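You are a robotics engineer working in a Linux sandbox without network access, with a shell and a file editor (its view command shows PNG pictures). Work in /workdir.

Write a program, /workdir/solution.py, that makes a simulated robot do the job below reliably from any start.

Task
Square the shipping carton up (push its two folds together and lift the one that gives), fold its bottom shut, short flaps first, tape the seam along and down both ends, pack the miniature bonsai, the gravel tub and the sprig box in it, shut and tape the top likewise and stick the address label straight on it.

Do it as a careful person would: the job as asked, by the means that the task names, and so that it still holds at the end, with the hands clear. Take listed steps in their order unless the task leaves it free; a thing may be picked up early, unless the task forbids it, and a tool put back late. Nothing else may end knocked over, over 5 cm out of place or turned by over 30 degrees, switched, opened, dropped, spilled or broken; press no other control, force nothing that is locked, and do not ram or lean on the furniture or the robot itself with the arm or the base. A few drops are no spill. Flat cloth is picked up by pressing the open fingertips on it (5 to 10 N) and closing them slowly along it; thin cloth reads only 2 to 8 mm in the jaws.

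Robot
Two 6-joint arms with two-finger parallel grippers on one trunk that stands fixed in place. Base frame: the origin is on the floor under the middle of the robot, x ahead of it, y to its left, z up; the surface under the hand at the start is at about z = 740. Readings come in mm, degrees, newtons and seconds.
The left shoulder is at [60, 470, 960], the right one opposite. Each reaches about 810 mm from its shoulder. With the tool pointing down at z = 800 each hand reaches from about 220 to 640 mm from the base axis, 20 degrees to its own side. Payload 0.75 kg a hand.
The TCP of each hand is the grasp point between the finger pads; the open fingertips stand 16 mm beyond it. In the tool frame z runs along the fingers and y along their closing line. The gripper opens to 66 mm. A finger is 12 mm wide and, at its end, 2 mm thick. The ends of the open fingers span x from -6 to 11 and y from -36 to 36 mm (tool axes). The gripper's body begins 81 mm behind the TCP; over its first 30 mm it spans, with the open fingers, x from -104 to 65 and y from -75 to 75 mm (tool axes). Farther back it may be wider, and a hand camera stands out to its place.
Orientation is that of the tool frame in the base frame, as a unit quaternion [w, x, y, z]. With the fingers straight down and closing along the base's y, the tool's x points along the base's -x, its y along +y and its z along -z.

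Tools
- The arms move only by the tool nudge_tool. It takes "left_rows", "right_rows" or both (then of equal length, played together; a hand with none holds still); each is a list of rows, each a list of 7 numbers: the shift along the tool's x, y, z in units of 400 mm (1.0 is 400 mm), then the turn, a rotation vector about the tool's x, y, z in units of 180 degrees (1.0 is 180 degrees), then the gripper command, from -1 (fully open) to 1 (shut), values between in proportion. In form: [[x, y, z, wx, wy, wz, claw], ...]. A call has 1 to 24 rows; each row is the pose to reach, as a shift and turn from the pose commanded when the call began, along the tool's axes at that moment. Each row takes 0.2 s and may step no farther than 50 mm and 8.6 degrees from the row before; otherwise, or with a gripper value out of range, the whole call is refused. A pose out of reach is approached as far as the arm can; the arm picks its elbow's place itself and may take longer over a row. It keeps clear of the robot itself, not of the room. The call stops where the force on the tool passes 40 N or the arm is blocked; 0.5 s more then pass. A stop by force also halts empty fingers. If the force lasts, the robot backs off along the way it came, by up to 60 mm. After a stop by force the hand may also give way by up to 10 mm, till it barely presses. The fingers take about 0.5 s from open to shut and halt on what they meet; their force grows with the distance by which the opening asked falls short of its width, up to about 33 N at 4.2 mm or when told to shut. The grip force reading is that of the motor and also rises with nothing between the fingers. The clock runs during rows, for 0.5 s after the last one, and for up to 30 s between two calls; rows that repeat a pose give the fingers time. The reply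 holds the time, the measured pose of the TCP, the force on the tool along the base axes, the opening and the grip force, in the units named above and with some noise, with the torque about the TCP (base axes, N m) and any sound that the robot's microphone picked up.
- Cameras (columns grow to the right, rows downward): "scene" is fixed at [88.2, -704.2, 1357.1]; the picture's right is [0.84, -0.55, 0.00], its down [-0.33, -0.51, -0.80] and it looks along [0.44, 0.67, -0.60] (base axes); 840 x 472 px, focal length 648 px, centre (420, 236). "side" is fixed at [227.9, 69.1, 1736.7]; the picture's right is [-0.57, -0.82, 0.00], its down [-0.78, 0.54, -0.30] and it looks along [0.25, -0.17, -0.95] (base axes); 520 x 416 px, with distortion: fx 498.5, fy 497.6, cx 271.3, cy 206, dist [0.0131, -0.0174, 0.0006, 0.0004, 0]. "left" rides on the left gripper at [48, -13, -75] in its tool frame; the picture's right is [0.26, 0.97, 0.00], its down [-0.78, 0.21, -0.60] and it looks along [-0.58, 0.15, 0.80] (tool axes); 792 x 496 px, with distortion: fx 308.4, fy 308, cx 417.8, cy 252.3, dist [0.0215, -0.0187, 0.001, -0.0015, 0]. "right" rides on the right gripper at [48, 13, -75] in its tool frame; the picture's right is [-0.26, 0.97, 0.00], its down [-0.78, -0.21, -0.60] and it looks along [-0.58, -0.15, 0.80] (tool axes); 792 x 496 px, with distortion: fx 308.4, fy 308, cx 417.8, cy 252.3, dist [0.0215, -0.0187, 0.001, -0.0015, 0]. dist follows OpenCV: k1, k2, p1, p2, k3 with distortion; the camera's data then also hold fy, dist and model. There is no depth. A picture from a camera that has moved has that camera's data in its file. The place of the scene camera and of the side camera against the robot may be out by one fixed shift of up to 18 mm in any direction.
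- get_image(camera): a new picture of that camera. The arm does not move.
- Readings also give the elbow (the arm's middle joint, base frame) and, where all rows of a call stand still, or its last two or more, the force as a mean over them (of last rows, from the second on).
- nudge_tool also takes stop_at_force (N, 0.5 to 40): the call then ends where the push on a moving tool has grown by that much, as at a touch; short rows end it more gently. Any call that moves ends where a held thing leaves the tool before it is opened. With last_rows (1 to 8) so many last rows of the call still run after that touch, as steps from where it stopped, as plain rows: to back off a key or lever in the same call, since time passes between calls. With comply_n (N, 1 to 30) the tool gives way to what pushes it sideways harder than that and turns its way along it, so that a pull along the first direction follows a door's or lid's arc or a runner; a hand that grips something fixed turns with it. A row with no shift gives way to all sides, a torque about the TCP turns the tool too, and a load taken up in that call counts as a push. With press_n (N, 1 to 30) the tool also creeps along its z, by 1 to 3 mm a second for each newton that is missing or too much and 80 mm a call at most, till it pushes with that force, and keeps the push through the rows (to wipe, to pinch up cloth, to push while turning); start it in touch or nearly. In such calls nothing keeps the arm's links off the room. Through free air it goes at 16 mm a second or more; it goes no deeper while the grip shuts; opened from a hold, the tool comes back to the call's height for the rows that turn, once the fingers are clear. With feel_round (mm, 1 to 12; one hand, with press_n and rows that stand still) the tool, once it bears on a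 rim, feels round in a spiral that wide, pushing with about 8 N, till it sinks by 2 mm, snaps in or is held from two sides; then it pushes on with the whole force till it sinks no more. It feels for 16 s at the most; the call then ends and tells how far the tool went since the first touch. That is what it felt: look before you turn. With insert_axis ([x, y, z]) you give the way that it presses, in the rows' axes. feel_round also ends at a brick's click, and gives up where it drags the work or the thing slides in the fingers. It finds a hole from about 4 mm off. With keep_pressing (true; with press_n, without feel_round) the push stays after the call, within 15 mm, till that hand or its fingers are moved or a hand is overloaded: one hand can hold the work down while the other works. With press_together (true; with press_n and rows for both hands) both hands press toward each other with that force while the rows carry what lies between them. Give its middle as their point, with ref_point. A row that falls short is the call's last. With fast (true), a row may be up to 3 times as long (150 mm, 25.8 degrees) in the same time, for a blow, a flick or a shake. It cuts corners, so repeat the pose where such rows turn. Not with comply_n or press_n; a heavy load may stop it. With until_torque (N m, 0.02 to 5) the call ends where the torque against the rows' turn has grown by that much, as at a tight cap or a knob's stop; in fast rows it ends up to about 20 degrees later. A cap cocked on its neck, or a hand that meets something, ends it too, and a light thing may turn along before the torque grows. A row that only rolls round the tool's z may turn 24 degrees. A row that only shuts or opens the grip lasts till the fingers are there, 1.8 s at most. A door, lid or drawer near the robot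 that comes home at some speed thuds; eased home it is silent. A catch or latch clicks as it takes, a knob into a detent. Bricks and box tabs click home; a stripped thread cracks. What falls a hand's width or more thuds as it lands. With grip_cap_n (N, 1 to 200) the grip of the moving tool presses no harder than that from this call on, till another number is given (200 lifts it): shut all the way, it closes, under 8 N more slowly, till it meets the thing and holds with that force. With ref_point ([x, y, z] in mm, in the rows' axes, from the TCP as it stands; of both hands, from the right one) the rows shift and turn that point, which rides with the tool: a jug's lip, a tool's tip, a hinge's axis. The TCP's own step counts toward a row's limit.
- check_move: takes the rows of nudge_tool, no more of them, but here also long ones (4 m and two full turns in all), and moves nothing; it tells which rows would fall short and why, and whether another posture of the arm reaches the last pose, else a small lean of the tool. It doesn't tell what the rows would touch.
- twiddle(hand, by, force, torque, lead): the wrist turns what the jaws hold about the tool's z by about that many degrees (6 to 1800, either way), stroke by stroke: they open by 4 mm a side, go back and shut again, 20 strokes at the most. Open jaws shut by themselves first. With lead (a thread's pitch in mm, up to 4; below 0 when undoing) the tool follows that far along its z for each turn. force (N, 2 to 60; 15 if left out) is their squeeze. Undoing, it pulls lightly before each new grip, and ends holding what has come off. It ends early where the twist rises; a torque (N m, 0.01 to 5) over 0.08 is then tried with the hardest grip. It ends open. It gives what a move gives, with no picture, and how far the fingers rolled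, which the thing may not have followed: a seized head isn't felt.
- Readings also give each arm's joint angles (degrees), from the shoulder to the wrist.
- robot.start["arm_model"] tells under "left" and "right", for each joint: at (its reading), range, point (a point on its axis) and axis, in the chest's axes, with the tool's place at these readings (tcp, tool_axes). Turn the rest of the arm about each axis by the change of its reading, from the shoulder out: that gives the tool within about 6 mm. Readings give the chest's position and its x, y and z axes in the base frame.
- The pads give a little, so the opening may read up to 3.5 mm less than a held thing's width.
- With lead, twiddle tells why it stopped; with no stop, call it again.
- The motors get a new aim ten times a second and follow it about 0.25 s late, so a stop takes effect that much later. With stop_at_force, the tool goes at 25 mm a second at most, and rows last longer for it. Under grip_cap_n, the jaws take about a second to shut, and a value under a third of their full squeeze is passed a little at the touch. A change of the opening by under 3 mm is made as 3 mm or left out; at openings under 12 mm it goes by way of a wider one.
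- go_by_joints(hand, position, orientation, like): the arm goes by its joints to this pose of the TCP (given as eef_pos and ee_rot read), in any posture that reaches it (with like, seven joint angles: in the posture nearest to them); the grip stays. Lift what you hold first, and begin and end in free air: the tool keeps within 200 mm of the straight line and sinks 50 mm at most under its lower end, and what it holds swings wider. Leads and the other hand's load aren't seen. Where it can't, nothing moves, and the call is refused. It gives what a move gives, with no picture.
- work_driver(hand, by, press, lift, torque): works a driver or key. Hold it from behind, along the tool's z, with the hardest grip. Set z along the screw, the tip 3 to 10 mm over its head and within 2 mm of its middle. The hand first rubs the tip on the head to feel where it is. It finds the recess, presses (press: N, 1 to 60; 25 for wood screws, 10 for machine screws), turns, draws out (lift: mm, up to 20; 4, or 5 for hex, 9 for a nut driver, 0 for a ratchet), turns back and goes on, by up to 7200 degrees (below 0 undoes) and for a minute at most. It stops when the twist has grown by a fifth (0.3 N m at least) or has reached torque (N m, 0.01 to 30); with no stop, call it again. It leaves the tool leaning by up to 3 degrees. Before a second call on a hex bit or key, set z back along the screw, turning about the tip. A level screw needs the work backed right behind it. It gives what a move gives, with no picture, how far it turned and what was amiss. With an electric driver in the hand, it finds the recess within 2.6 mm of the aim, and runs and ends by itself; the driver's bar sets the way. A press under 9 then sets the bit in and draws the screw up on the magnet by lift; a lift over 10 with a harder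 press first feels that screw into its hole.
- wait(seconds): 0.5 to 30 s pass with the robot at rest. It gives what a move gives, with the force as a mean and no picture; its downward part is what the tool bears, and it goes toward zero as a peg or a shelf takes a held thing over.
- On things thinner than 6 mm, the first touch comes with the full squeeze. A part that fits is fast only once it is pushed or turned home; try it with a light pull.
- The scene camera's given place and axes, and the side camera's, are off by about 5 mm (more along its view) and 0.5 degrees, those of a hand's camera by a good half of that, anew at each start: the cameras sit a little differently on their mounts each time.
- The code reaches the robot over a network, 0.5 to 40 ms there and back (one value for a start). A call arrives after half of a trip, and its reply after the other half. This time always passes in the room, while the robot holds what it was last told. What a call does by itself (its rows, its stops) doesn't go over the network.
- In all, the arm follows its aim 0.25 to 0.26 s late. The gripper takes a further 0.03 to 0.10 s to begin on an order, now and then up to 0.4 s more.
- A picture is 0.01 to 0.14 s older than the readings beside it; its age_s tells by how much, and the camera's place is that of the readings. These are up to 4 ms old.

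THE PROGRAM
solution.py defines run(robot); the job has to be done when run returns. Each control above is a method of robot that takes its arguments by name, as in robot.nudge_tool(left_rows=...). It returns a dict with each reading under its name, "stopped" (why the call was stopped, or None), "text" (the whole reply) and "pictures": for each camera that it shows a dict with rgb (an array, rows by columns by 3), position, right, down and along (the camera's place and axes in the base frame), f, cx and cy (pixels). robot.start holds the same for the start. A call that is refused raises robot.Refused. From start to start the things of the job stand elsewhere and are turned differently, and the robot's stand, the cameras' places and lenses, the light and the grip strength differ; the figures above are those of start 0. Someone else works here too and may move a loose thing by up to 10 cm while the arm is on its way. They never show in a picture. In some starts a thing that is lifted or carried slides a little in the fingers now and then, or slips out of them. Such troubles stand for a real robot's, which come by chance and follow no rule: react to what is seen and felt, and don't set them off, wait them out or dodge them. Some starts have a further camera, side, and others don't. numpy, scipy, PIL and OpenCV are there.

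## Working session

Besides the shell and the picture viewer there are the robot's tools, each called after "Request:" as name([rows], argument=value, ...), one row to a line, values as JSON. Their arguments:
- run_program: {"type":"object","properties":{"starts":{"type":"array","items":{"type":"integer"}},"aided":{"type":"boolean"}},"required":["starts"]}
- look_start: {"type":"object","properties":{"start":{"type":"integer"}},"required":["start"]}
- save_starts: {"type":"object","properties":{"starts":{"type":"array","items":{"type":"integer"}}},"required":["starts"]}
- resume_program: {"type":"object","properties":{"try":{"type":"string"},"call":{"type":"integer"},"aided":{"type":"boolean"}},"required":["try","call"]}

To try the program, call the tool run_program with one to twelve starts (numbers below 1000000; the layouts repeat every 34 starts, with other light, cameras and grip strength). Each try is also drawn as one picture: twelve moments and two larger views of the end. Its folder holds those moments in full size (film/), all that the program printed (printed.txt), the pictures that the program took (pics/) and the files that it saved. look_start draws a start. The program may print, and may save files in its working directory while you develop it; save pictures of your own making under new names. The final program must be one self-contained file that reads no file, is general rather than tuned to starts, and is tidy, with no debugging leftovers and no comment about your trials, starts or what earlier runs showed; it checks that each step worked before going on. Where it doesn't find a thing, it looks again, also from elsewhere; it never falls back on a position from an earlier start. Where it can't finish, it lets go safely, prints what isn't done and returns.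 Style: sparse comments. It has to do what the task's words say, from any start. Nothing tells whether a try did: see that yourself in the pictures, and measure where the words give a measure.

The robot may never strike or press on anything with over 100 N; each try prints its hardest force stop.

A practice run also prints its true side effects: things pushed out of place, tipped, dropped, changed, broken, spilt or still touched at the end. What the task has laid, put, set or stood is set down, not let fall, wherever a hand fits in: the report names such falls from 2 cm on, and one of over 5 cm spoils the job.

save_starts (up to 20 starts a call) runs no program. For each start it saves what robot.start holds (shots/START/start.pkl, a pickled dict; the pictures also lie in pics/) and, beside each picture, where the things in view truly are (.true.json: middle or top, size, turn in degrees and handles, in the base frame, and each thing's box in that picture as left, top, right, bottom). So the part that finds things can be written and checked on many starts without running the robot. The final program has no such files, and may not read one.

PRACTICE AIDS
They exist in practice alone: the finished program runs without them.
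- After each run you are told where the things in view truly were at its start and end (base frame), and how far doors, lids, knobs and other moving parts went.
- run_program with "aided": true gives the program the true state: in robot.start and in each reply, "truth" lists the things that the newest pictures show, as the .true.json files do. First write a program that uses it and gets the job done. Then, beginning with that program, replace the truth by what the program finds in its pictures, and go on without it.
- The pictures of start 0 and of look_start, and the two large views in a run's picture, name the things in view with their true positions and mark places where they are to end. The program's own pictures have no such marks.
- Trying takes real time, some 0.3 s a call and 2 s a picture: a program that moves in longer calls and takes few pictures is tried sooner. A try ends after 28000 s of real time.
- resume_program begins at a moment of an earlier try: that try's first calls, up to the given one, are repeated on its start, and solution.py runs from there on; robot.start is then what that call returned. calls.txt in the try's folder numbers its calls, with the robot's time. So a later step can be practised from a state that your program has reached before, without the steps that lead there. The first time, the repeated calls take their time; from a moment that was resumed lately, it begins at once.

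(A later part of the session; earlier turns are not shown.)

```bash
cd /workdir && cat src/a_kin.py src/b_rig.py
```

```text
"""Builds, packs, tapes and labels a shipping carton with two arms. Millimetres, degrees and newtons throughout."""
import re
from contextlib import suppress
from copy import copy
from functools import partial
from itertools import product, takewhile

import cv2
import numpy as np
from scipy.spatial.transform import Rotation

HANDS=('left','right')
SIDE={'left':-1,'right':1}
OTHER={'left':'right','right':'left'}
TABLE=740.
UP=np.array([0,0,1.])
Q_LOW=np.array([-175,-104,2,-175,-105,-175.])
Q_HIGH=np.array([175,70,155,175,126,175.])
STIFFNESS=np.array([72,160,136,100,60,20.])
FLANGE_TO_TOOL=np.array([[0,0,1.],[0,1,0],[-1,0,0]])
WRIST=199.6
TIP=16.
norm=np.linalg.norm

class Trouble(Exception):
    """A step did not go as planned."""

#: Geometry and kinematics
def sin(deg): return np.sin(np.radians(deg))
def cos(deg): return np.cos(np.radians(deg))
def rx(deg): c,s=cos(deg),sin(deg); return np.array([[1,0,0],[0,c,-s],[0,s,c]])
def ry(deg): c,s=cos(deg),sin(deg); return np.array([[c,0,s],[0,1,0],[-s,0,c]])
def rz(deg): c,s=cos(deg),sin(deg); return np.array([[c,-s,0],[s,c,0],[0,0,1]])
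def spin(vector): return Rotation.from_rotvec(vector,degrees=True).as_matrix()
def spin_of(R): return Rotation.from_matrix(R).as_rotvec(degrees=True)
def wrap(deg,period=360): return (deg+period/2)%period-period/2
def unit(v): return np.asarray(v,float)/norm(v,axis=-1,keepdims=True)
def level(head): return np.array([cos(head),sin(head),0.])
def bearing(v): return np.degrees(np.arctan2(v[1],v[0]))
def cross(a,b): return a[...,[1,2,0]]*b[...,[2,0,1]]-a[...,[2,0,1]]*b[...,[1,2,0]]
def frame(z,y):
    z=unit(z); y=unit(y-z*(y@z))
    return np.stack([cross(y,z),y,z],1)
def orient(head,down,roll=0.):
    """Tool orientation; at roll 0 the fingers close level and the camera is underneath."""
    return rz(head)@ry(down)@FLANGE_TO_TOOL@rz(roll)
def by_tip(point,R): return point-R[:,2]*TIP,R
def shoulder(hand): return np.array([60,-470.*SIDE[hand],960])
def chain(hand,q):
    """TCP, tool axes, and a point on and the direction of each joint axis."""
    s=SIDE[hand]; base=shoulder(hand); waist=rz(s*q[0]); upper=waist@ry(q[1]); fore=upper@ry(q[2]-90)
    elbow=base+upper@[60,0,300]; wrist=elbow+fore[:,0]*300; flange=fore@rx(s*q[3])@ry(q[4])
    axes=np.array([s*UP,upper[:,1],upper[:,1],s*fore[:,0],flange[:,1],s*flange[:,0]])
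    return wrist+flange[:,0]*WRIST,flange@rx(s*q[5])@FLANGE_TO_TOOL,np.array([base,base,elbow,wrist,wrist,wrist]),axes
def fk(hand,q): return chain(hand,q)[:2]
def mounted(hand,error,p,R): M=spin(error[3:]); return shoulder(hand)+M@(p-shoulder(hand))+error[:3],M@R
def chains(hand,Q):
    """Elbows, wrists, TCPs and tool axes of many postures at once."""
    s=SIDE[hand]
    def about(axis,deg): return Rotation.from_rotvec(deg[:,None]*np.eye(3)[axis],degrees=True).as_matrix()
    upper=about(2,s*Q[:,0])@about(1,Q[:,1]); fore=upper@about(1,Q[:,2]-90)
    elbow=shoulder(hand)+upper@[60,0,300]; wrist=elbow+fore[...,0]*300
    flange=fore@about(0,s*Q[:,3])@about(1,Q[:,4])@about(0,s*Q[:,5])
    return elbow,wrist,wrist+flange[...,0]*WRIST,flange@FLANGE_TO_TOOL
def ik(hand,p,R,near=None):
    s=SIDE[hand]; wrist=p-R[:,2]*WRIST-shoulder(hand); r=np.hypot(*wrist[:2]); span=norm(wrist); upper=np.hypot(60,300)
    if not 60<span<upper+299: return None
    lean=np.arctan2(r,wrist[2])-np.arccos((upper**2+span**2-300**2)/(2*upper*span))
    pitch=np.degrees(np.arctan2(upper*np.cos(lean)-wrist[2],r-upper*np.sin(lean)))
    q2=np.degrees(lean-np.arctan2(60,300)); M=(rz(bearing(wrist))@ry(pitch)).T@R@FLANGE_TO_TOOL.T
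    hand_angles=np.degrees([s*np.arctan2(M[1,0],-M[2,0]),np.arccos(np.clip(M[0,0],-1,1)),s*np.arctan2(M[0,1],M[0,2])])
    q=np.array([s*bearing(wrist),q2,pitch-q2+90,*hand_angles])
    if near is None: return q
    options=np.array([q,flipped(q)]); options[:,3::2]=near[3::2]+wrap(options[:,3::2]-near[3::2])
    return options[np.abs(options-near).sum(1).argmin()]
def flipped(q): return np.array([*q[:3],wrap(q[3]+180),-q[4],wrap(q[5]+180)])
def jacobian(hand,q):
    p,_,points,axes=chain(hand,q)
    return np.vstack([cross(axes,p-points).T/1000,axes.T])
def slack(hand,q):
    """How far each joint sags under the arm's weight, and how far friction makes it trail."""
    p,_,points,axes=chain(hand,q); base,elbow,wrist=points[1:4]; load=np.zeros(6)
    for mass,centre,n in((.8,base+.68*(elbow-base),2),(.75,elbow+.6*(wrist-elbow),3),(.95,(wrist+p)/2,6)):
        load[:n]+=(cross(centre-points[:n],-UP*mass*.00981)*axes[:n]).sum(1)
    return load*[0,.135,.15,.3,.15,0],np.array([.21,.2+.05*abs(load[1]),.42,.1,.1,.22])
def hand_balls(hand,gap):
    """Spheres (x, y, z, radius) that cover the gripper, in tool axes."""
    fingers=[(0,s*(gap/2+y),z,r) for s in(-1,1) for y,z,r in((1,12,6),(4,0,11),(8,-18,17),(12,-40,24),(12,-62,26))]
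    rail=[(x,y,-85,18) for x in(-17,17) for y in(-60,-30,0,30,60)]+[(-15,y,-113,16) for y in(-60,60)]
    body=[(-5,0,-115,42),(0,0,-160,42),(0,0,-200,45),(-90,0,-113,35),(-55,0,-110,25),(50,13*SIDE[hand],-85,25)]
    return np.array(fingers+rail+body,float)
def arm_balls(hand,Q,gap,load=()):
    elbow,wrist,p,R=chains(hand,np.atleast_2d(Q)); balls=np.vstack([hand_balls(hand,gap),*load]); t=np.linspace(0,.85,5)[:,None]
    centres=[p[:,None]+balls[:,:3]@R.transpose(0,2,1),elbow[:,None]+(wrist-elbow)[:,None]*t,shoulder(hand)+(elbow-shoulder(hand))[:,None]*t[2:]]
    return np.concatenate(centres,1),np.r_[balls[:,3],[40]*5,[50]*3]
def spare(hand,Q,margin=0.):
    """Least room to the joint limits, the wrist's singularity, full stretch and the robot's trunk."""
    Q=np.atleast_2d(Q); centres,radii=arm_balls(hand,Q,66); stretch=norm(chains(hand,Q)[1]-shoulder(hand),axis=1).max()
    trunk=(np.maximum(centres[...,0]-174,centres[...,2]-846)-radii).min()+3-margin
    lean=np.abs(Q[:,4:5])*np.c_[cos(Q[:,3]),sin(Q[:,3])]; bend=norm(np.linspace(lean,np.vstack([lean[1:],lean[-1]]),6),axis=-1)
    return min((Q-Q_LOW).min(),(Q_HIGH-Q).min(),bend.min()-10,(592-stretch)*.7,trunk)
def postures(hand,path,margin=0.):
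    """The better of the two wrist branches along a path of poses: its spare room and joint angles."""
    Q=[ik(hand,p,R) for p,R,*_ in path]
    if any(q is None for q in Q): return -99,None
    Q=np.unwrap(Q,period=360,axis=0); other=(Q-Q[0])*[1,1,1,1,-1,1]+flipped(Q[0])
    return max(((spare(hand,x,margin),x) for x in(Q,other)),key=lambda option:min(option[0],20)+3*(option[1][0,4]>0))
def block(origin,head,*spans):
    """An obstacle made of boxes, each given by its least and greatest corner."""
    low,high=np.array(spans,float).transpose(1,0,2)
    return np.array(origin,float),rz(head),(low+high)/2,(high-low)/2
def block_gap(thing,points):
    origin,R,centres,halves=thing; beyond=np.abs(((points-origin)@R)[...,None,:]-centres)-halves
    return (norm(np.maximum(beyond,0),axis=-1)+np.minimum(beyond.max(-1),0)).min(-1)

#: Moving the soft arms
class Arm:
    """One arm: what it was told, what it should reach, and the errors of its joints, its camera and its stand."""
    def __init__(self,hand,reading):
        self.hand=hand; self.error=np.zeros(18); self.gap=66.; self.margin=0.; self.taken_at=None
        self.update(reading); self.forget(); self.hold(None); camera=reading['pictures'][hand]; p,R=self.read
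        self.lens=(R.T@(np.array(camera['position'])-p),R.T@camera_axes(camera))
    def update(self,reading):
        w,x,y,z=reading[self.hand+'_ee_rot']
        self.read=(np.array(reading[self.hand+'_eef_pos'],float),Rotation.from_quat([x,y,z,w]).as_matrix())
        self.angles=self.refined(np.delete(reading[self.hand+'_joint angles'],2),*self.read)
        self.opening=reading[self.hand+'_opening']; self.force=np.array(reading[self.hand+'_force'],float)
    def refined(self,q,p,R):
        """Joint readings sharpened by the finer reading of the tool's pose."""
        rough,axes=fk(self.hand,q); J=jacobian(self.hand,q); J[:3]*=5
        error=np.r_[(p-rough)/200,np.radians(spin_of(R@axes.T))]
        return q+np.degrees(np.linalg.solve(J.T@J+.01*np.eye(6),J.T@error))
    def forget(self):
        self.told=self.read; self.lost=True; self.goal=None; self.bias=np.zeros(6); self.way=np.zeros(6); self.exert()
    def hold(self,name,*load): self.held,self.load,self.width=name,load,self.opening if name else 0
    def exert(self,force=(0,0,0),torque=(0,0,0)): self.wrench=np.r_[force,torque].astype(float)
    @property
    def q(self): return self.angles+self.error[:6]
    @property
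    def pose(self): return mounted(self.hand,self.error[12:],*fk(self.hand,self.q))
    @property
    def aim(self): return self.goal or self.pose
    @property
    def miss(self): return self.pose[0]-self.aim[0]
    def give(self,direction):
        """Millimetres that the tool yields for each newton along a direction."""
        lever=direction@jacobian(self.hand,self.q)[:3]
        return 1000*(lever*lever/STIFFNESS).sum()
    def solved(self,p,R,near): return ik(self.hand,*mounted(self.hand,-self.error[12:],p,R),near)
    def reaches(self,pose):
        q=self.solved(*pose[:2],self.q)
        return q is not None and abs(q[4])>=8 and (q>Q_LOW).all() and (q<Q_HIGH).all()
    def line(self,p,R=None,gap=None,step=40.):
        p0,R0=self.aim; turn=np.zeros(3) if R is None else spin_of(R0.T@R)
        n=int(max(1,np.ceil(norm(p-p0)/step),np.ceil(norm(turn)/7)))
        return [(p0+(p-p0)*k/n,R0@spin(turn*k/n),gap) for k in range(1,n+1)]
    def toward(self,p,R=None,step=40.): return list(takewhile(self.reaches,self.line(p,R,step=step))) or[self.aim]
    def commands(self,path):
        """Poses to ask for so that the tool truly follows the path and exerts its wrench."""
        q=moved=self.q; out=[]
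        for p,R,*gap in path:
            q=self.solved(p,R,q)
            if q is None or abs(q[4])<6 or (q<Q_LOW-6).any() or (q>Q_HIGH+6).any(): raise Trouble(f'the {self.hand} hand cannot reach {np.round(p)}')
            sag,friction=slack(self.hand,q); going=np.abs(q-moved)>.06
            self.way=np.where(going,np.sign(q-moved),self.way*.7); moved=np.where(going,q,moved)
            strain=np.degrees(jacobian(self.hand,q).T@self.wrench/STIFFNESS)
            asked=np.clip(q-self.error[:6]-sag+friction*self.way+self.bias+strain,Q_LOW+.3,Q_HIGH-.3)
            out.append((*fk(self.hand,asked),gap[0] if gap else None))
        self.goal=tuple(path[-1][:2])
        return out

class Rig:
    """Both arms, the cameras and the things that the arms must keep clear of."""
    def __init__(self,robot):
        self.robot=robot; self.arms={hand:Arm(hand,robot.start) for hand in HANDS}
        self.things={}; self.places={}; self.packed=[]; self.astray=set(); self.carton=self.gun=self.gun_home=None; self.turning=self.label_laid=False; self.label_turn=0; self.edge=self.ground=None; self.heard=''; self.scene_error=np.zeros(6); self.tints={}
    def __getitem__(self,hand): return self.arms[hand]
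    def call(self,control,**arguments):
        try: reply=getattr(self.robot,control)(**arguments)
        except self.robot.Refused as refusal: raise Trouble(f'{control} was refused: {refusal}')
        for arm in self.arms.values(): arm.update(reply)
        self.heard+=' '+(reply.get('heard') or '')
        return reply
    def wait(self,seconds): self.call('wait',seconds=seconds)
    def play(self,paths,**options):
        """Runs a path of (position, orientation, finger gap) for one hand or both together."""
        n=max(map(len,paths.values())); asked={h:self[h].commands(path+path[-1:]*(n-len(path))) for h,path in paths.items()}
        rows={h:[] for h in paths}; last={h:self[h].told for h in paths}
        for k in range(n):
            steps={h:(asked[h][k][0]-last[h][0],spin_of(last[h][1].T@asked[h][k][1])) for h in paths}
            m=int(max(max(norm(shift)/49,norm(turn)/8.4) for shift,turn in steps.values()))+1
            for h,(shift,turn) in steps.items():
                rows[h]+=[(last[h][0]+shift*j/m,last[h][1]@spin(turn*j/m),asked[h][k][2]) for j in range(1,m+1)]; last[h]=asked[h][k]
        n=len(rows[h])
        for batch in np.array_split(np.arange(n),(n+23)//24):
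            arguments={}
            for h in paths:
                arm=self[h]; p0,R0=arm.told; arguments[h+'_rows']=[]
                for p,R,gap in(rows[h][k] for k in batch):
                    arm.gap=arm.gap if gap is None else gap
                    row=(*((p-p0)@R0/400),*(spin_of(R0.T@R)/180),np.clip(1-arm.gap/33,-1,1))
                    arguments[h+'_rows'].append([float(value) for value in row])
                arm.told=(p,R)
            self.check(self.call('nudge_tool',**arguments,**options),paths)
    def check(self,reply,moved):
        """Raises Trouble if a move was stopped or fell well short, or if a hand has lost what it held."""
        shortfalls=[float(mm)+2*float(turn) for mm,turn in re.findall(r'short by ([\d.]+) mm and ([\d.]+)',reply['text'])]
        short=max(shortfalls,default=99*('out of reach' in reply['text'])); why=reply['stopped'] or 'a pose was out of reach'*(short>8)
        for hand,arm in self.arms.items():
            if why and(hand in moved or hand in why): arm.forget()
            elif short and hand in moved: arm.lost=True
            if why and hand in moved and "robot's body" in reply['text']: arm.margin+=min(short,20)+4
            if hand in why and 'left the tool' in why or arm.opening<arm.width-12: why=why or f'the {arm.held} has slipped out'; self.lose(hand)
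        if why: raise Trouble(why)
    def lose(self,hand):
        """Notes that a thing has slipped out of a hand, and about where."""
        arm=self[hand]
        if arm.held in self.places and arm.held not in self.things:
            p,R=arm.pose; self.places[arm.held]=np.r_[(p+R@np.vstack(arm.load)[:,:3].mean(0))[:2],self.places[arm.held][2]]
        arm.hold(None); arm.gap=66.
    def move(self,hand,p,R=None,gap=None,step=40.): self.play({hand:self[hand].line(p,R,gap,step)})
    def shift(self,hand,by,gap=None,step=40.): self.move(hand,self[hand].aim[0]+by,None,gap,step)
    def move_both(self,poses,step=40.): self.play({h:self[h].line(*pose,step=step) for h,pose in poses.items()})
    def withdraw(self,step=25.,**shifts):
        """Takes the push off hands and shifts them, each as far as it can go."""
        for hand in shifts: self[hand].exert()
        self.play({h:self[h].toward(self[h].aim[0]+by,step=step) for h,by in shifts.items()})
    def grip(self,hands,gap,rows=4,force=200): self.play({h:[(*self[h].aim,gap)]*rows for h in hands},grip_cap_n=force)
    def settle(self,*hands,tolerance=1.,tries=4,most=1.5):
        """Trims the joints' aim until the tools stand where they should."""
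        for _ in range(tries):
            off=[self[h] for h in hands if norm(self[h].miss)>tolerance]
            if not off: break
            for arm in off: arm.bias=np.clip(arm.bias+.85*(arm.solved(*arm.aim,arm.q)-arm.q),-most,most)
            self.play({arm.hand:[arm.aim] for arm in off})
    def hop(self,hand,q):
        """Goes by the joints, which also makes the commanded pose known again."""
        arm=self[hand]; asked=np.clip(q-arm.error[:6]-slack(hand,q)[0],Q_LOW+.3,Q_HIGH-.3); p,R=fk(hand,asked); x,y,z,w=Rotation.from_matrix(R).as_quat().tolist()
        self.call('go_by_joints',hand=hand,position=p.tolist(),orientation=[w,x,y,z],like=np.insert(asked,2,0).tolist())
        arm.told=(p,R); arm.goal=mounted(hand,arm.error[12:],*fk(hand,q)); arm.lost=False
    def clearance(self,hand,Q,gap=None,skip=(),alone=False):
        """Distance from the arm to the table, the trunk, the known things and the other arm, for each posture."""
        arm,other=self[hand],self[OTHER[hand]]; centres,radii=arm_balls(hand,Q,arm.gap if gap is None else gap,arm.load)
        gaps=[block_gap(thing,centres) for name,thing in self.things.items() if name not in skip]
        gaps.append(np.maximum(centres[...,0]-174,centres[...,2]-846)+8+30*alone)
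        gaps.append(np.maximum(norm(centres[...,:2]-shoulder(hand)[:2],axis=-1)-105,centres[...,2]-1020)+999*(np.arange(len(radii))>=len(radii)-8))
        if 'table' not in skip: gaps.append(centres[...,2]-TABLE)
        if not alone:
            (others,),sizes=arm_balls(other.hand,other.q,other.gap,other.load)
            squares=(centres**2).sum(-1)[...,None]-2*centres@others.T+(others**2).sum(-1)
            gaps.append((np.sqrt(np.maximum(squares,0))-sizes).min(-1)-10)
        return (np.min(gaps,0)-radii).min(1)
    def rate(self,hand,path,gap=0,skip=('carton','table'),enough=15):
        """How comfortably a hand can follow a path; below zero it cannot."""
        room,Q=postures(hand,path,self[hand].margin)
        return room if Q is None else min(room,self.clearance(hand,Q,gap,skip,True).min(),enough)
    def route(self,hand,start,end,gap,room=25.):
        """A way through joint space, found with two random trees."""
        ends=self.clearance(hand,np.array([start,end]),gap)-3; rng=np.random.default_rng(1)
        def span(a,b): return norm((a-b)*[8,8,6,3,4,1.5],axis=-1)
        def free(a,b):
            Q=np.linspace(a,b,int(span(a,b)/22)+2); needed=np.minimum(ends[0]+room/250*span(Q,start),ends[1]+room/250*span(Q,end))
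            return (self.clearance(hand,Q,gap)>=np.minimum(room,needed)).all()
        if free(start,end): return [start,end]
        low=[-60,-80,22,-170,min(16,start[4],end[4]),-170]; trees=([[start]],[[end]])
        for k in range(1500):
            scatter=rng.normal(size=6)*[8,12,12,20,15,20]*rng.uniform(.3,1.5+k/200)
            q=np.clip(start+(end-start)*rng.choice([0,1,rng.random()])+scatter,low,Q_HIGH-8); joined=[]
            for tree in trees:
                branch=min(tree,key=lambda way:span(way[-1],q))
                if free(branch[-1],q): tree.append(branch+[q]); joined.append(branch)
            if len(joined)==2: break
        else:
            if room>8: return self.route(hand,start,end,gap,room-20)
            raise Trouble(f'there is no free way for the {hand} hand')
        way=joined[0]+[q]+joined[1][::-1]
        for _ in range(25):
            i,j=sorted(rng.choice(len(way)-1,2,replace=False)); a,b=(way[n]+(way[n+1]-way[n])*rng.random() for n in(i,j))
            if free(a,b): way=way[:i+1]+[a,b]+way[j+1:]
        return way
    def travel(self,hand,pose,gap=None,then=()):
        """Goes round all known things to a pose, in the posture that suits the path which follows."""
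        arm=self[hand]; room,Q=postures(hand,[pose,*then]); gap=None if arm.held else gap
        if room<-4: raise Trouble(f'the {hand} hand cannot reach {np.round(pose[0])}')
        if arm.lost: self.hop(hand,arm.q)
        way=self.route(hand,arm.q,Q[0],max(arm.gap,gap or 0)); Q=np.vstack([np.linspace(a,b,30) for a,b in zip(way,way[1:])])
        p,R=chains(hand,Q)[2:]; turns=np.degrees(Rotation.from_matrix(R[:-1].transpose(0,2,1)@R[1:]).magnitude())
        cost=np.r_[0,np.cumsum(np.max([norm(np.diff(p,axis=0),axis=1)/40,turns/7.2,np.abs(np.diff(Q,axis=0)).max(1)/11],0)+1e-9)]
        marks=np.linspace(0,cost[-1],int(cost[-1])+2)[1:]; rows=[]; side=np.sign(arm.q[4]); arm.bias=np.zeros(6); arm.exert()
        for q in np.stack([np.interp(marks,cost,joint) for joint in Q.T],1):
            if q[4]*side>=9: rows.append((*fk(hand,q),gap)); continue
            if rows: self.play({hand:rows})
            self.hop(hand,q); rows=[]; side=np.sign(q[4])*(abs(q[4])>=9)
        self.play({hand:rows or [(*pose[:2],gap)]})
    def look(self,*cameras): return [View(self,name,self.robot.get_image(camera=name)['pictures'][name]) for name in cameras]
```

```bash
cd /workdir && cat src/e_plan.py src/g_flaps.py src/h_square.py
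```

```text
#: Choosing where and how to work
ENOUGH=10.
class Move:
    """A hand's part in a step: its path for a state of the carton, the styles to choose from, its finger gap, the things it may touch and how many of its first poses must stay off the carton."""
    def __init__(self,hand,path,styles=((),),gap=0,skip=(),outside=0): self.hand,self.path,self.styles,self.gap,self.skip,self.outside=hand,path,styles,gap,skip,outside
    def rate(self,rig,carton,style):
        path=self.path(carton,style); balls=hand_balls(self.hand,self.gap); room=rig.rate(self.hand,path,self.gap,('carton','table',*self.skip))
        if room<-20 or not self.outside: return room
        return min(room,(block_gap(carton.block(),np.array([p+balls[:,:3]@R.T for p,R,*_ in path[:self.outside]]))-balls[:,3]).min())
    def best(self,rig,carton,enough=ENOUGH):
        """The rating of the first style whose path is comfortable, or else of the best one, and that style."""
        best=(-np.inf,None)
        for style in self.styles:
            best=max(best,(min(self.rate(rig,carton,style),enough),style),key=lambda option:option[0])
            if best[0]>=enough: break
        return best
def can_make(rig,moves,carton=None,least=-3): return all(move.best(rig,carton or rig.carton)[0]>least for move in moves)
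def room_for(rig,carton):
    points=np.vstack([carton.marks()[0][1]@rz(carton.head).T+spot((carton.x,carton.y)),corners(carton.parts())])
    return min(block_gap(thing,points).min()-10 for name,thing in rig.things.items() if name!='carton')
def footing(rig,carton):
    """Room between the carton and other things, or between its base and the table's edge."""
    if carton.lying: base,overhang=corners(carton.parts()),85
    else: base,overhang=np.array([middle+along*length*t for middle,_,along,length,_ in map(carton.wall,FLAPS) for t in(-.14,.14)]),12*carton.closed_below
    return min(room_for(rig,carton),(base[:,0]-np.polyval(rig.edge,base[:,1])).min()+overhang)
class Sweep:
    """The room that the carton itself needs while it changes its shape."""
    def __init__(self,*changes): self.changes=changes
    def best(self,rig,carton): return min(room_for(rig,carton.but(**change)) for change in self.changes),None
def station(rig,moves,like,xs,ys,heads,attainable=lambda carton:True):
    """The place for the carton, near the given one, from which the hands make their moves most comfortably."""
    def cost(carton): return np.hypot(carton.x-like.x,carton.y-like.y)/40+abs(carton.head-like.head)/8+5*(carton is not like)
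    best=(-30,None); moves=list(moves)
    for carton in sorted([like,*(like.but(x=x,y=y,head=head) for x,y,head in product(xs,ys,heads))],key=cost):
        if ENOUGH-cost(carton)<=best[0]: break
        score=min(ENOUGH,footing(rig,carton))-cost(carton)
        for k,move in enumerate(moves):
            if score<=best[0]: break
            score=min(score,move.best(rig,carton)[0]-cost(carton))
            if score<=best[0]: moves.insert(0,moves.pop(k))
        if score>best[0] and (carton is like or attainable(carton)): best=(score,carton)
    if best[1] is None: raise Trouble('there is no room for the carton')
    DBG('station',best[1],footing(rig,best[1]),[move.best(rig,best[1])[0] for move in moves])
    return best[1]
def apart(a,b): return np.hypot(a.x-b.x,a.y-b.y)+3*abs(a.head-b.head)
def go(rig,hand,path,gap):
    """Travels to the start of a path, after sending the other hand away if that is in the way."""
    Q=postures(hand,path)[1]
    if Q is not None and not rig[OTHER[hand]].held and rig.clearance(hand,Q[:1],gap,tuple(rig.things))<20: rest(rig,OTHER[hand])
    rig.travel(hand,path[0],gap,path[1:])
def approach(rig,*moves):
    """Brings the hands to the start of their moves and looks again. Returns the carton and each move's style."""
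    for attempt in range(5):
        before=rig.carton; styles=[move.best(rig,before)[1] for move in moves]
        for move,style in zip(moves,styles): go(rig,move.hand,move.path(before,style),move.gap)
        rig.settle(*(move.hand for move in moves),tolerance=2.5,tries=1)
        try: track(rig,(),place=3,shear=2)
        except Trouble:
            if attempt<2: track(rig); continue
        if apart(before,rig.carton)<30: return rig.carton,*styles
    raise Trouble('the carton does not stay in one place')
def close_in(rig,hand,name,plan,path_of,gap):
    """Brings a hand before a thing and looks again until it is seen to stay there. Returns its place and what plan made of it."""
    confirmed=False
    for _ in range(5):
        place=rig.places[name]; planned=plan(place); go(rig,hand,path_of(place,planned),gap); rig.settle(hand,tolerance=2,tries=1)
        seen=locate(rig,rig.look(hand,'scene'),name,place)
        if norm(rig.places[name]-place)<15 and(seen or confirmed): return rig.places[name],planned
        confirmed=not seen and norm(find(rig,name,(hand,))-place)<8
    raise Trouble(f'the {name} does not stay in one place')
def above(pose,height): return pose[0]+UP*height,*pose[1:]

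#: Folding the flaps
BENT=31.
def ledge_pose(carton,hand,roll,angle,up=0.):
    """Level fingers on the top edge of the short flap on the hand's side."""
    R=orient(carton.head+90+90*SIDE[hand],angle/5,roll*SIDE[hand]); upward=unit(UP-R[:,2]*R[2,2])
    return by_tip(carton.flap(hand,angle,carton.FLAP)+R[:,2]*21+upward*11.2+UP*up,R)
def poke_pose(carton,hand,roll,angle,off=5.):
    """Shut fingertips on the face of the short flap on the hand's side."""
    out=carton.wall(hand)[1]; lean=np.interp(angle,[15,100,135,165],[36,26,15,5]); R=frame(-UP*cos(lean)-out*sin(lean),out)@rz(roll*SIDE[hand]-90)
    return by_tip(carton.flap(hand,angle,np.interp(angle,[50,100,150],[60,45,40]),off,-30*(hand=='right')),R)
def crease_pose(carton,name,roll,angle,back=0.):
    """The left hand pinching the end of a long flap."""
    upward=UP*cos(angle)-carton.wall(name)[1]*sin(angle); R=frame(carton.d*cos(15)-upward*sin(15),cross(upward,carton.d))@rz(roll)
    return carton.flap(name,angle,57,0,-84)-R[:,2]*back,R
def ledge_move(hand): return Move(hand,lambda carton,roll:[ledge_pose(carton,hand,roll,*at) for at in((0,40),(0,0),(60,0))],(90,-90))
def poke_move(hand):
    def path(carton,roll):
        first=max(15,getattr(carton,hand)-11)
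        return [above(poke_pose(carton,hand,roll,first,20),45),*(poke_pose(carton,hand,roll,a) for a in np.linspace(first,150,3))]
    return Move(hand,path,(-60,-90,-120,120,90,60))
def crease_move(name,goal=None):
    def path(carton,roll):
        first=getattr(carton,name); last=carton.toward(goal or carton,1)
        return [crease_pose(carton,name,roll,first,65),*(crease_pose(carton.toward(last,t),name,roll,first) for t in(0,.33,.66)),*(crease_pose(last,name,roll,*at) for at in((first,0),(35,0),(70,0),(40,65)))]
    return Move('left',path,(0,180),40)
def carry_move(start): return Move('left',lambda carton,roll:crease_move('front',carton).path(start,roll),(0,180),40)
FLAP_MOVES=[*map(ledge_move,HANDS),*map(poke_move,HANDS),crease_move('back'),crease_move('front')]
def pinch(rig,hands):
    rig.grip(hands,0); DBG('pinch',[rig[hand].opening for hand in hands])
    for hand in hands: rig[hand].held='carton'
    if min(rig[hand].opening for hand in hands)<1: raise Trouble('a flap was missed')
def start_short_flaps(rig):
    """Presses the upright short flaps down by their top edges, which does not skew the carton."""
    for _ in range(3):
        hands=[hand for hand in HANDS if getattr(rig.carton,hand)<17]
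        if not hands: return
        carton,*rolls=approach(rig,*map(ledge_move,HANDS))
        def at(angle,up): return {hand:ledge_pose(carton,hand,roll,angle,up) for hand,roll in zip(HANDS,rolls)}
        rig.move_both(at(0,6)); rig.settle(*HANDS)
        for angle in(0,8,16,26,40,60): rig.move_both(at(angle,-5 if angle else -2),4)
        DBG_LOOK('edge'); rig.play({hand:[at(*step)[hand] for step in((50,4),(40,4),(30,4),(20,4),(10,40))] for hand in HANDS})
        expect(rig,carton.but(left=26,right=26)); track(rig,loose=HANDS)
    raise Trouble('the short flaps did not bend')
def fold_short_flaps(rig):
    """Overbends the short flaps. The right hand then keeps its flap down, as the contents do not let that one go far."""
    start_short_flaps(rig); hands=HANDS; most={'left':150,'right':110 if rig.carton.closed_below else 150}
    for attempt in range(3):
        carton,*rolls=approach(rig,*map(poke_move,hands)); rolls=dict(zip(hands,rolls)); first={hand:max(15,getattr(carton,hand)-11) for hand in hands}
        def arc(hand,start,end): return [poke_pose(carton,hand,rolls[hand],a) for a in np.linspace(start,end,8)]
        rig.move_both({hand:poke_pose(carton,hand,rolls[hand],first[hand],20) for hand in hands}); rig.settle(*hands)
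        for start,end in((15,60),(60,100),(100,150)):
            for hand in hands: rig[hand].exert(carton.wall(hand)[1]*2*(end>100)-UP*2*(end>60))
            rig.play({hand:arc(hand,*np.clip([start,end],first[hand],most[hand])) for hand in hands})
        DBG_LOOK('over'); rig.wait(15+7*attempt); rig['left'].exert(); rig['right'].exert(-UP*2); rig['right'].held='carton'
        rig.play({hand:arc(hand,most[hand]-5,70 if hand=='left' else 94) for hand in hands}); rig.withdraw(left=UP*110-carton.d*20)
        expect(rig,carton.but(left=86,right=94)); hands=('left',)
        if track(rig,hands,hands).left>72: return
    if rig.carton.left<55: raise Trouble('the left short flap does not stay down')
def pinch_flap(rig,name,goal=None):
    """Pinches the end of a long flap and, given a goal, carries the carton there. Returns the hand's roll."""
    goal=goal and goal.but(shear=rig.carton.shear); carton,roll=approach(rig,crease_move(name,goal)); angle=getattr(carton,name)
    rig.move('left',*crease_pose(carton,name,roll,angle,50)); rig.settle('left'); rig.move('left',*crease_pose(carton,name,roll,angle),step=15); rig.settle('left'); pinch(rig,['left'])
    if goal:
        rig.play({'left':[crease_pose(carton.toward(goal,t),name,roll,angle) for t in np.linspace(0,1,int(apart(carton,goal)/18)+2)[1:]]})
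        expect(rig,carton.toward(goal,1)); rig.settle('left')
    return roll
def free_flap(rig,name,roll,angle):
    rig.grip(['left'],24); rig['left'].hold(None); rig.move('left',*crease_pose(rig.carton,name,roll,angle,65),step=15)
    expect(rig,rig.carton.but(**{name:angle})); return getattr(track(rig,('left',),(name,)),name)
def within_reach(rig,moves,place):
    """Brings the carton to its place if it has come to stand where the moves cannot be made."""
    if can_make(rig,moves): return
    goal=place(rig)
    if apart(goal,rig.carton)<5: return
    if rig.carton.front>70: return carry_caged(rig,goal)
    name=max(('front','back'),key=lambda name:crease_move(name,goal).best(rig,rig.carton)[0])
    free_flap(rig,name,pinch_flap(rig,name,goal),getattr(rig.carton,name))
def crease(rig,name,goal=None):
    """Bends a long flap inward until it stays half shut; first it may carry the carton by that flap."""
    for attempt in range(3):
        roll=pinch_flap(rig,name,None if attempt else goal); carton,left=rig.carton,rig['left']; angles=np.linspace(getattr(carton,name),70+4*attempt,4)
        def arc(start,end): return {'left':[crease_pose(carton,name,roll,a) for a in np.linspace(start,end,7)[1:]]}
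        for start,end in zip(angles,angles[1:]): left.exert(-UP*8,cross(carton.wall(name)[1],UP)*(.6-.46*sin(end))); rig.play(arc(start,end))
        DBG_LOOK('creased'); rig.wait(15); left.exert(); rig.play(arc(end,40))
        if free_flap(rig,name,roll,40)>BENT: return
    raise Trouble(f'the {name} flap does not stay bent')
def hold_pose(carton,height):
    """The left hand's fingers lying along the seam, their undersides on the edges of the long flaps."""
    R=orient(carton.head,15)
    return carton.at(-100,0,55.7+height)+R[:,2]*48-R[:,0]*25,R
def press_pose(carton,u,v,turn,down,up=0.):
    R=orient(carton.head+turn,down)
    return by_tip(carton.at(u,v,carton.TOP+1+up)-R[:,0]*6,R)
ASIDE=(-78,58,-56,48)
HOLD_MOVE=Move('left',lambda carton,_:[*(hold_pose(carton,height) for height in(100,50,0)),press_pose(carton,-55,0,0,45),press_pose(carton,*ASIDE)],gap=66)
def hold_shut(rig):
    """Gathers both long flaps under the left hand's fingers and keeps them down."""
    carton,_=approach(rig,HOLD_MOVE); left=rig['left']; force=0.
    rig.move('left',*hold_pose(carton,75)); rig.settle('left'); rig.move('left',*hold_pose(carton,53),step=8); left.held='carton'
    for _ in range(18):
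        p,R=left.pose; height=(p-R[:,2]*48+R[:,0]*25-carton.mid)[2]-55.7; force=np.clip(force+left.miss[2]/left.give(UP),0,22); DBG('hold',height,force,MISS('left'))
        if height<5 or height<11 and force>9: break
        left.exert(-UP*force); gap=max(20,2*(69-np.sqrt(carton.FLAP**2-min(height,70)**2)))
        if gap<left.gap-3: rig.play({'left':[(*left.aim,width) for width in(*np.arange(left.gap,gap,-10)[1:],gap,gap)]})
        if height<43 and left.gap: rig.grip(['left'],0,2)
        rig.play({'left':[hold_pose(carton,height-t*(7 if left.gap else 12)) for t in(.5,1)]})
    else: raise Trouble('the long flaps did not go down')
    left.exert(-UP*np.clip(force,6,10))
    for down,gap in((19,24),(45,30)): rig.move('left',*press_pose(carton,-55,0,0,down),gap)
    expect(rig,carton.but(left=90,right=90,front=90,back=90)); track(rig,('right',))

#: Squaring the carton up
def low_tip(R): return R[:,2]*TIP-np.sign(R[2,1])*R[:,1]*35
def pry_pose(carton,hand,style,inward=0.,up=0.):
    """The lower fingertip before the ledge of the lower flap (left) or before the fold that gives (right)."""
    turn,roll=style
    if hand=='right': R=orient(carton.head+163+turn,31,roll); return carton.at(274-inward,-112,up)-low_tip(R),R
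    R=orient(carton.head+45+turn,33,roll)
    return carton.at(0,inward-142,up)-low_tip(R)-R[:,0]*6*np.sign(R[:,0]@carton.v),R
def backstop_pose(carton,style,back=0.):
    """The shut left hand at the fold that stays on the table."""
    turn,roll=style
    return by_tip(carton.at(-110-back,-turn,-1),orient(carton.head+turn,41,roll))
def fold_pose(carton,shear,back=0.):
    """The open right hand behind the fold that gives."""
    return carton.at(121+150*cos(shear)+back,0,max(22.3,3.5+150*sin(shear))),orient(carton.head+180,80+24*ramp(shear,45,75),180)
def shear_pose(carton,hand,style,back=0.,askew=0.):
    """A hand pinching a long flap of the standing carton near the end on its side."""
    turn,roll=style
    if hand=='right': p,R=carton.flap('front',0,62,0,72),orient(carton.head+180,55+turn,roll)
    else: p,R=carton.flap('back',0,64,0,-62),frame(orient(carton.head,53+turn)[:,2]-carton.v*askew,carton.v)@rz(roll)
    return p-R[:,2]*back,R
def raising(carton,goal,style,t,back=0.):
    """The left hand's pose while it stands the lying carton up at the goal."""
    upright=carton.but(lying=False).toward(goal.but(shear=carton.shear),t); p,R=shear_pose(upright,'left',style,back,.22*(1-t)); M=spin(upright.d*90*(1-t))
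    lying=carton.at(75*cos(carton.shear),0,carton.BOARD+75*sin(carton.shear)); mid=lying+(goal.mid-lying)*t
    mid[2]=TABLE+132*sin(90*t)+(lying[2]-TABLE)*cos(90*t)+min(30*t,8)
    return mid+M@(p-upright.mid),M@R
PINCHES=list(product((0,-12,12),(0,180)))
PRY_MOVES=[Move('left',lambda carton,style:[pry_pose(carton,'left',style,*at) for at in((0,60),(0,0),(20,0))],list(product((0,-8),(90,-90))),66),
 Move('right',lambda carton,style:[pry_pose(carton,'right',style,*at) for at in((0,60),(0,0),(45,58))],list(product((0,15,30),(90,-90))),66)]
PUSH_MOVES=[Move('left',lambda carton,style:[above(backstop_pose(carton,style,12),70),backstop_pose(carton,style,12),backstop_pose(carton,style)],list(product((0,15,25),(90,-90)))),
 Move('right',lambda carton,_:[above(fold_pose(carton,5,16),70),*(fold_pose(carton,shear) for shear in(5,50,98))],gap=66)]
def raise_move(goal): return Move('left',lambda carton,style:[raising(carton.but(shear=max(carton.shear,45)),goal,style,*at) for at in((0,55),(0,0),(.33,0),(.66,0),(1,0))],PINCHES,46)
def shear_move(hand): return Move(hand,lambda carton,style:[shear_pose(carton,hand,style,65),*(shear_pose(carton.but(shear=shear),hand,style) for shear in(carton.shear,148))],PINCHES,44)
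def bench(rig,like,moves): return station(rig,moves,like,range(360,451,15),range(-30,91,15),range(-100,-69,5))
def shear_bench(rig): return bench(rig,Carton(385,15,-85,48),[Sweep(*({'shear':shear} for shear in(70,95,120,140))),*map(shear_move,HANDS),*(Move(m.hand,lambda carton,style,m=m:m.path(carton.but(shear=90),style),m.styles,m.gap) for m in FLAP_MOVES)])
def bring_flat(rig):
    """Pushes the flat carton to where both hands can open it."""
    moves=[*PRY_MOVES,*PUSH_MOVES,raise_move(shear_bench(rig))]
    for _ in range(6):
        for may_drag in(False,True):
            goal=station(rig,moves,rig.carton,range(420,556,15),range(-200,-19,15),range(-105,-69,5),partial(first_push,rig,may_drag))
            if can_make(rig,moves,goal): break
        if goal is rig.carton: break
        shove(rig,*first_push(rig,may_drag,goal))
    if not can_make(rig,moves,least=-12): raise Trouble('there is no room to open the carton')
def pry(rig,entry):
    """Pins the lower layer and lifts the free fold, so that the walls keep enough of an angle to be pushed open. Returns the entry height for another try."""
    carton,*styles=approach(rig,*PRY_MOVES); floor={hand:0. for hand in HANDS}
    def at(hand,inward,up): return pry_pose(carton,hand,styles[hand=='right'],inward,up+floor[hand])
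    def height(hand): p,R=rig[hand].pose; return (p+low_tip(R))[2]-TABLE-floor[hand]
    rig.move_both({h:at(h,0,12) for h in HANDS},25); rig.settle(*HANDS); rig.move_both({h:at(h,0,-7) for h in HANDS},5)
    floor={h:height(h) for h in HANDS}; DBG('floor',floor,MISS())
    rig.move('left',*at('left',0,entry),step=5); rig.settle('left',tolerance=.7); rig.move('left',*at('left',19,entry),step=4); DBG('in',MISS('left'))
    for up in(3,-2):
        if height('left')<8.5 or up>0: rig.move('left',*at('left',20,up),step=3); DBG('pin',height('left'))
    pinned=height('left'); between=1.8<pinned<6.5
    if between:
        for up in(-2,0,1.5):
            rig.move('right',*at('right',0,up)); start=rig['right'].pose[0]; rig.move('right',*at('right',10,up),step=4); DBG('slide',up,rig['right'].pose[0]-start)
            if norm(rig['right'].pose[0]-start)>4.5: break
        rig.move('right',*at('right',24,up),step=4); DBG('under',MISS('right'))
        rig.play({'right':[at('right',24+.8*min(a,12)+142*(1-cos(a)),138*sin(a)) for a in np.arange(1.5,24.1,1.5)]}); DBG_LOOK('lifted'); rig.wait(12)
        rig.move('right',*at('right',38,25),step=6)
    rig.move('left',*at('left',20,pinned+3.5),step=5); rig.move('left',*at('left',-5,pinned+6.5),step=9)
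    rig.move('right',*at('right',2,17),step=8); rig.move_both({h:at(h,0,60) for h in HANDS})
    expect(rig,carton.but(shear=2+2*between)); track(rig,('right',),shear=5)
    return entry if between else entry+2*np.sign(4-pinned)
def push_folds(rig):
    """Pushes the two folds together and follows the one that rises."""
    carton,style,_=approach(rig,*PUSH_MOVES); left,right=rig['left'],rig['right']
    rig.move_both({'left':backstop_pose(carton,style,12),'right':fold_pose(carton,5,16)},30); rig.settle(*HANDS,tolerance=1.5)
    rig.move_both({'left':backstop_pose(carton,style),'right':fold_pose(carton,5)},6); shear=5
    for goal,force in((7,3.5),(10,6),(15,7.5),(25,7.5),(45,5.5),(70,4),(98,4)):
        right.exert(-carton.d*force); left.exert(carton.d*min(force,6))
        rig.play({'left':[left.aim],'right':[fold_pose(carton,a) for a in np.linspace(shear,goal,(goal-shear)//3+3)[1:]]}); shear=goal; DBG_LOOK(goal)
        if norm(right.miss)>35: break
    else: rig.wait(5)
    left.exert(); right.exert()
    rig.play({'left':[left.aim],'right':[fold_pose(carton,a,(shear-a)*.3) for a in np.arange(shear,min(39,shear-6),-5)]})
    rig.withdraw(left=UP*120-carton.d*20,right=UP*90+carton.d*40)
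    expect(rig,carton.but(shear=shear/2)); track(rig,shear=20)
def open_tube(rig):
    entry=6
    for attempt in range(6):
        if rig.carton.shear>36: return
        if rig.carton.shear<25:
            bring_flat(rig)
            if rig.carton.shear<3.8 or attempt: entry=pry(rig,entry)
            if not can_make(rig,PUSH_MOVES): bring_flat(rig)
        if rig.carton.shear>3.5: push_folds(rig)
    if rig.carton.shear<=36: raise Trouble('the carton did not open')
def stand_up(rig):
    """Stands the tube on its top flaps."""
    if not rig.carton.lying: return
    open_tube(rig); goal=shear_bench(rig); rest(rig,'right'); carton,style=approach(rig,raise_move(goal))
    rig.move('left',*raising(carton,goal,style,0,42)); rig.settle('left'); rig.move('left',*raising(carton,goal,style,0),step=15); pinch(rig,['left'])
    rig.play({'left':[raising(carton,goal,style,t) for t in np.linspace(0,1,16)[1:]]}); rig.shift('left',-UP*8,step=4); rig.grip(['left'],44)
    expect(rig,goal.but(shear=carton.shear)); rig.move('left',*shear_pose(rig.carton,'left',style,65),step=20); rig['left'].held=None; track(rig,shear=6)
def square(rig):
    """Shears the tube past square, as far as its creases need to come back to a right angle."""
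    stand_up(rig); beyond=50.; goal=shear_bench(rig); within_reach(rig,map(shear_move,HANDS),shear_bench)
    for _ in range(5):
        if abs(rig.carton.shear-90)<3.5: return
        carton,*styles=approach(rig,*map(shear_move,HANDS)); way=np.sign(90-carton.shear)
        def poses(state,back=0.): return {h:shear_pose(state,h,style,back) for h,style in zip(HANDS,styles)}
        def sweep(start,end): rig.play({h:[poses(start.toward(end,t))[h] for t in np.linspace(0,1,int(abs(end.shear-start.shear)/5)+2)[1:]] for h in HANDS})
        rig.move_both(poses(carton,40)); rig.settle(*HANDS); rig.move_both(poses(carton),15); pinch(rig,HANDS); far,upright=goal.but(shear=90+way*beyond),goal.but(shear=90)
        sweep(carton,far); DBG_LOOK('sheared'); rig.wait(3); sweep(far,upright); rig.settle(*HANDS,tolerance=2,tries=2); rig.grip(HANDS,44); rig.move_both(poses(upright,65),20)
        for hand in HANDS: rig[hand].held=None
        expect(rig,upright); short=way*(90-track(rig,shear=10).shear); beyond=min(beyond+1.5*short,66) if short>0 else 42
    if abs(rig.carton.shear-90)>6: raise Trouble('the carton is not square')
```

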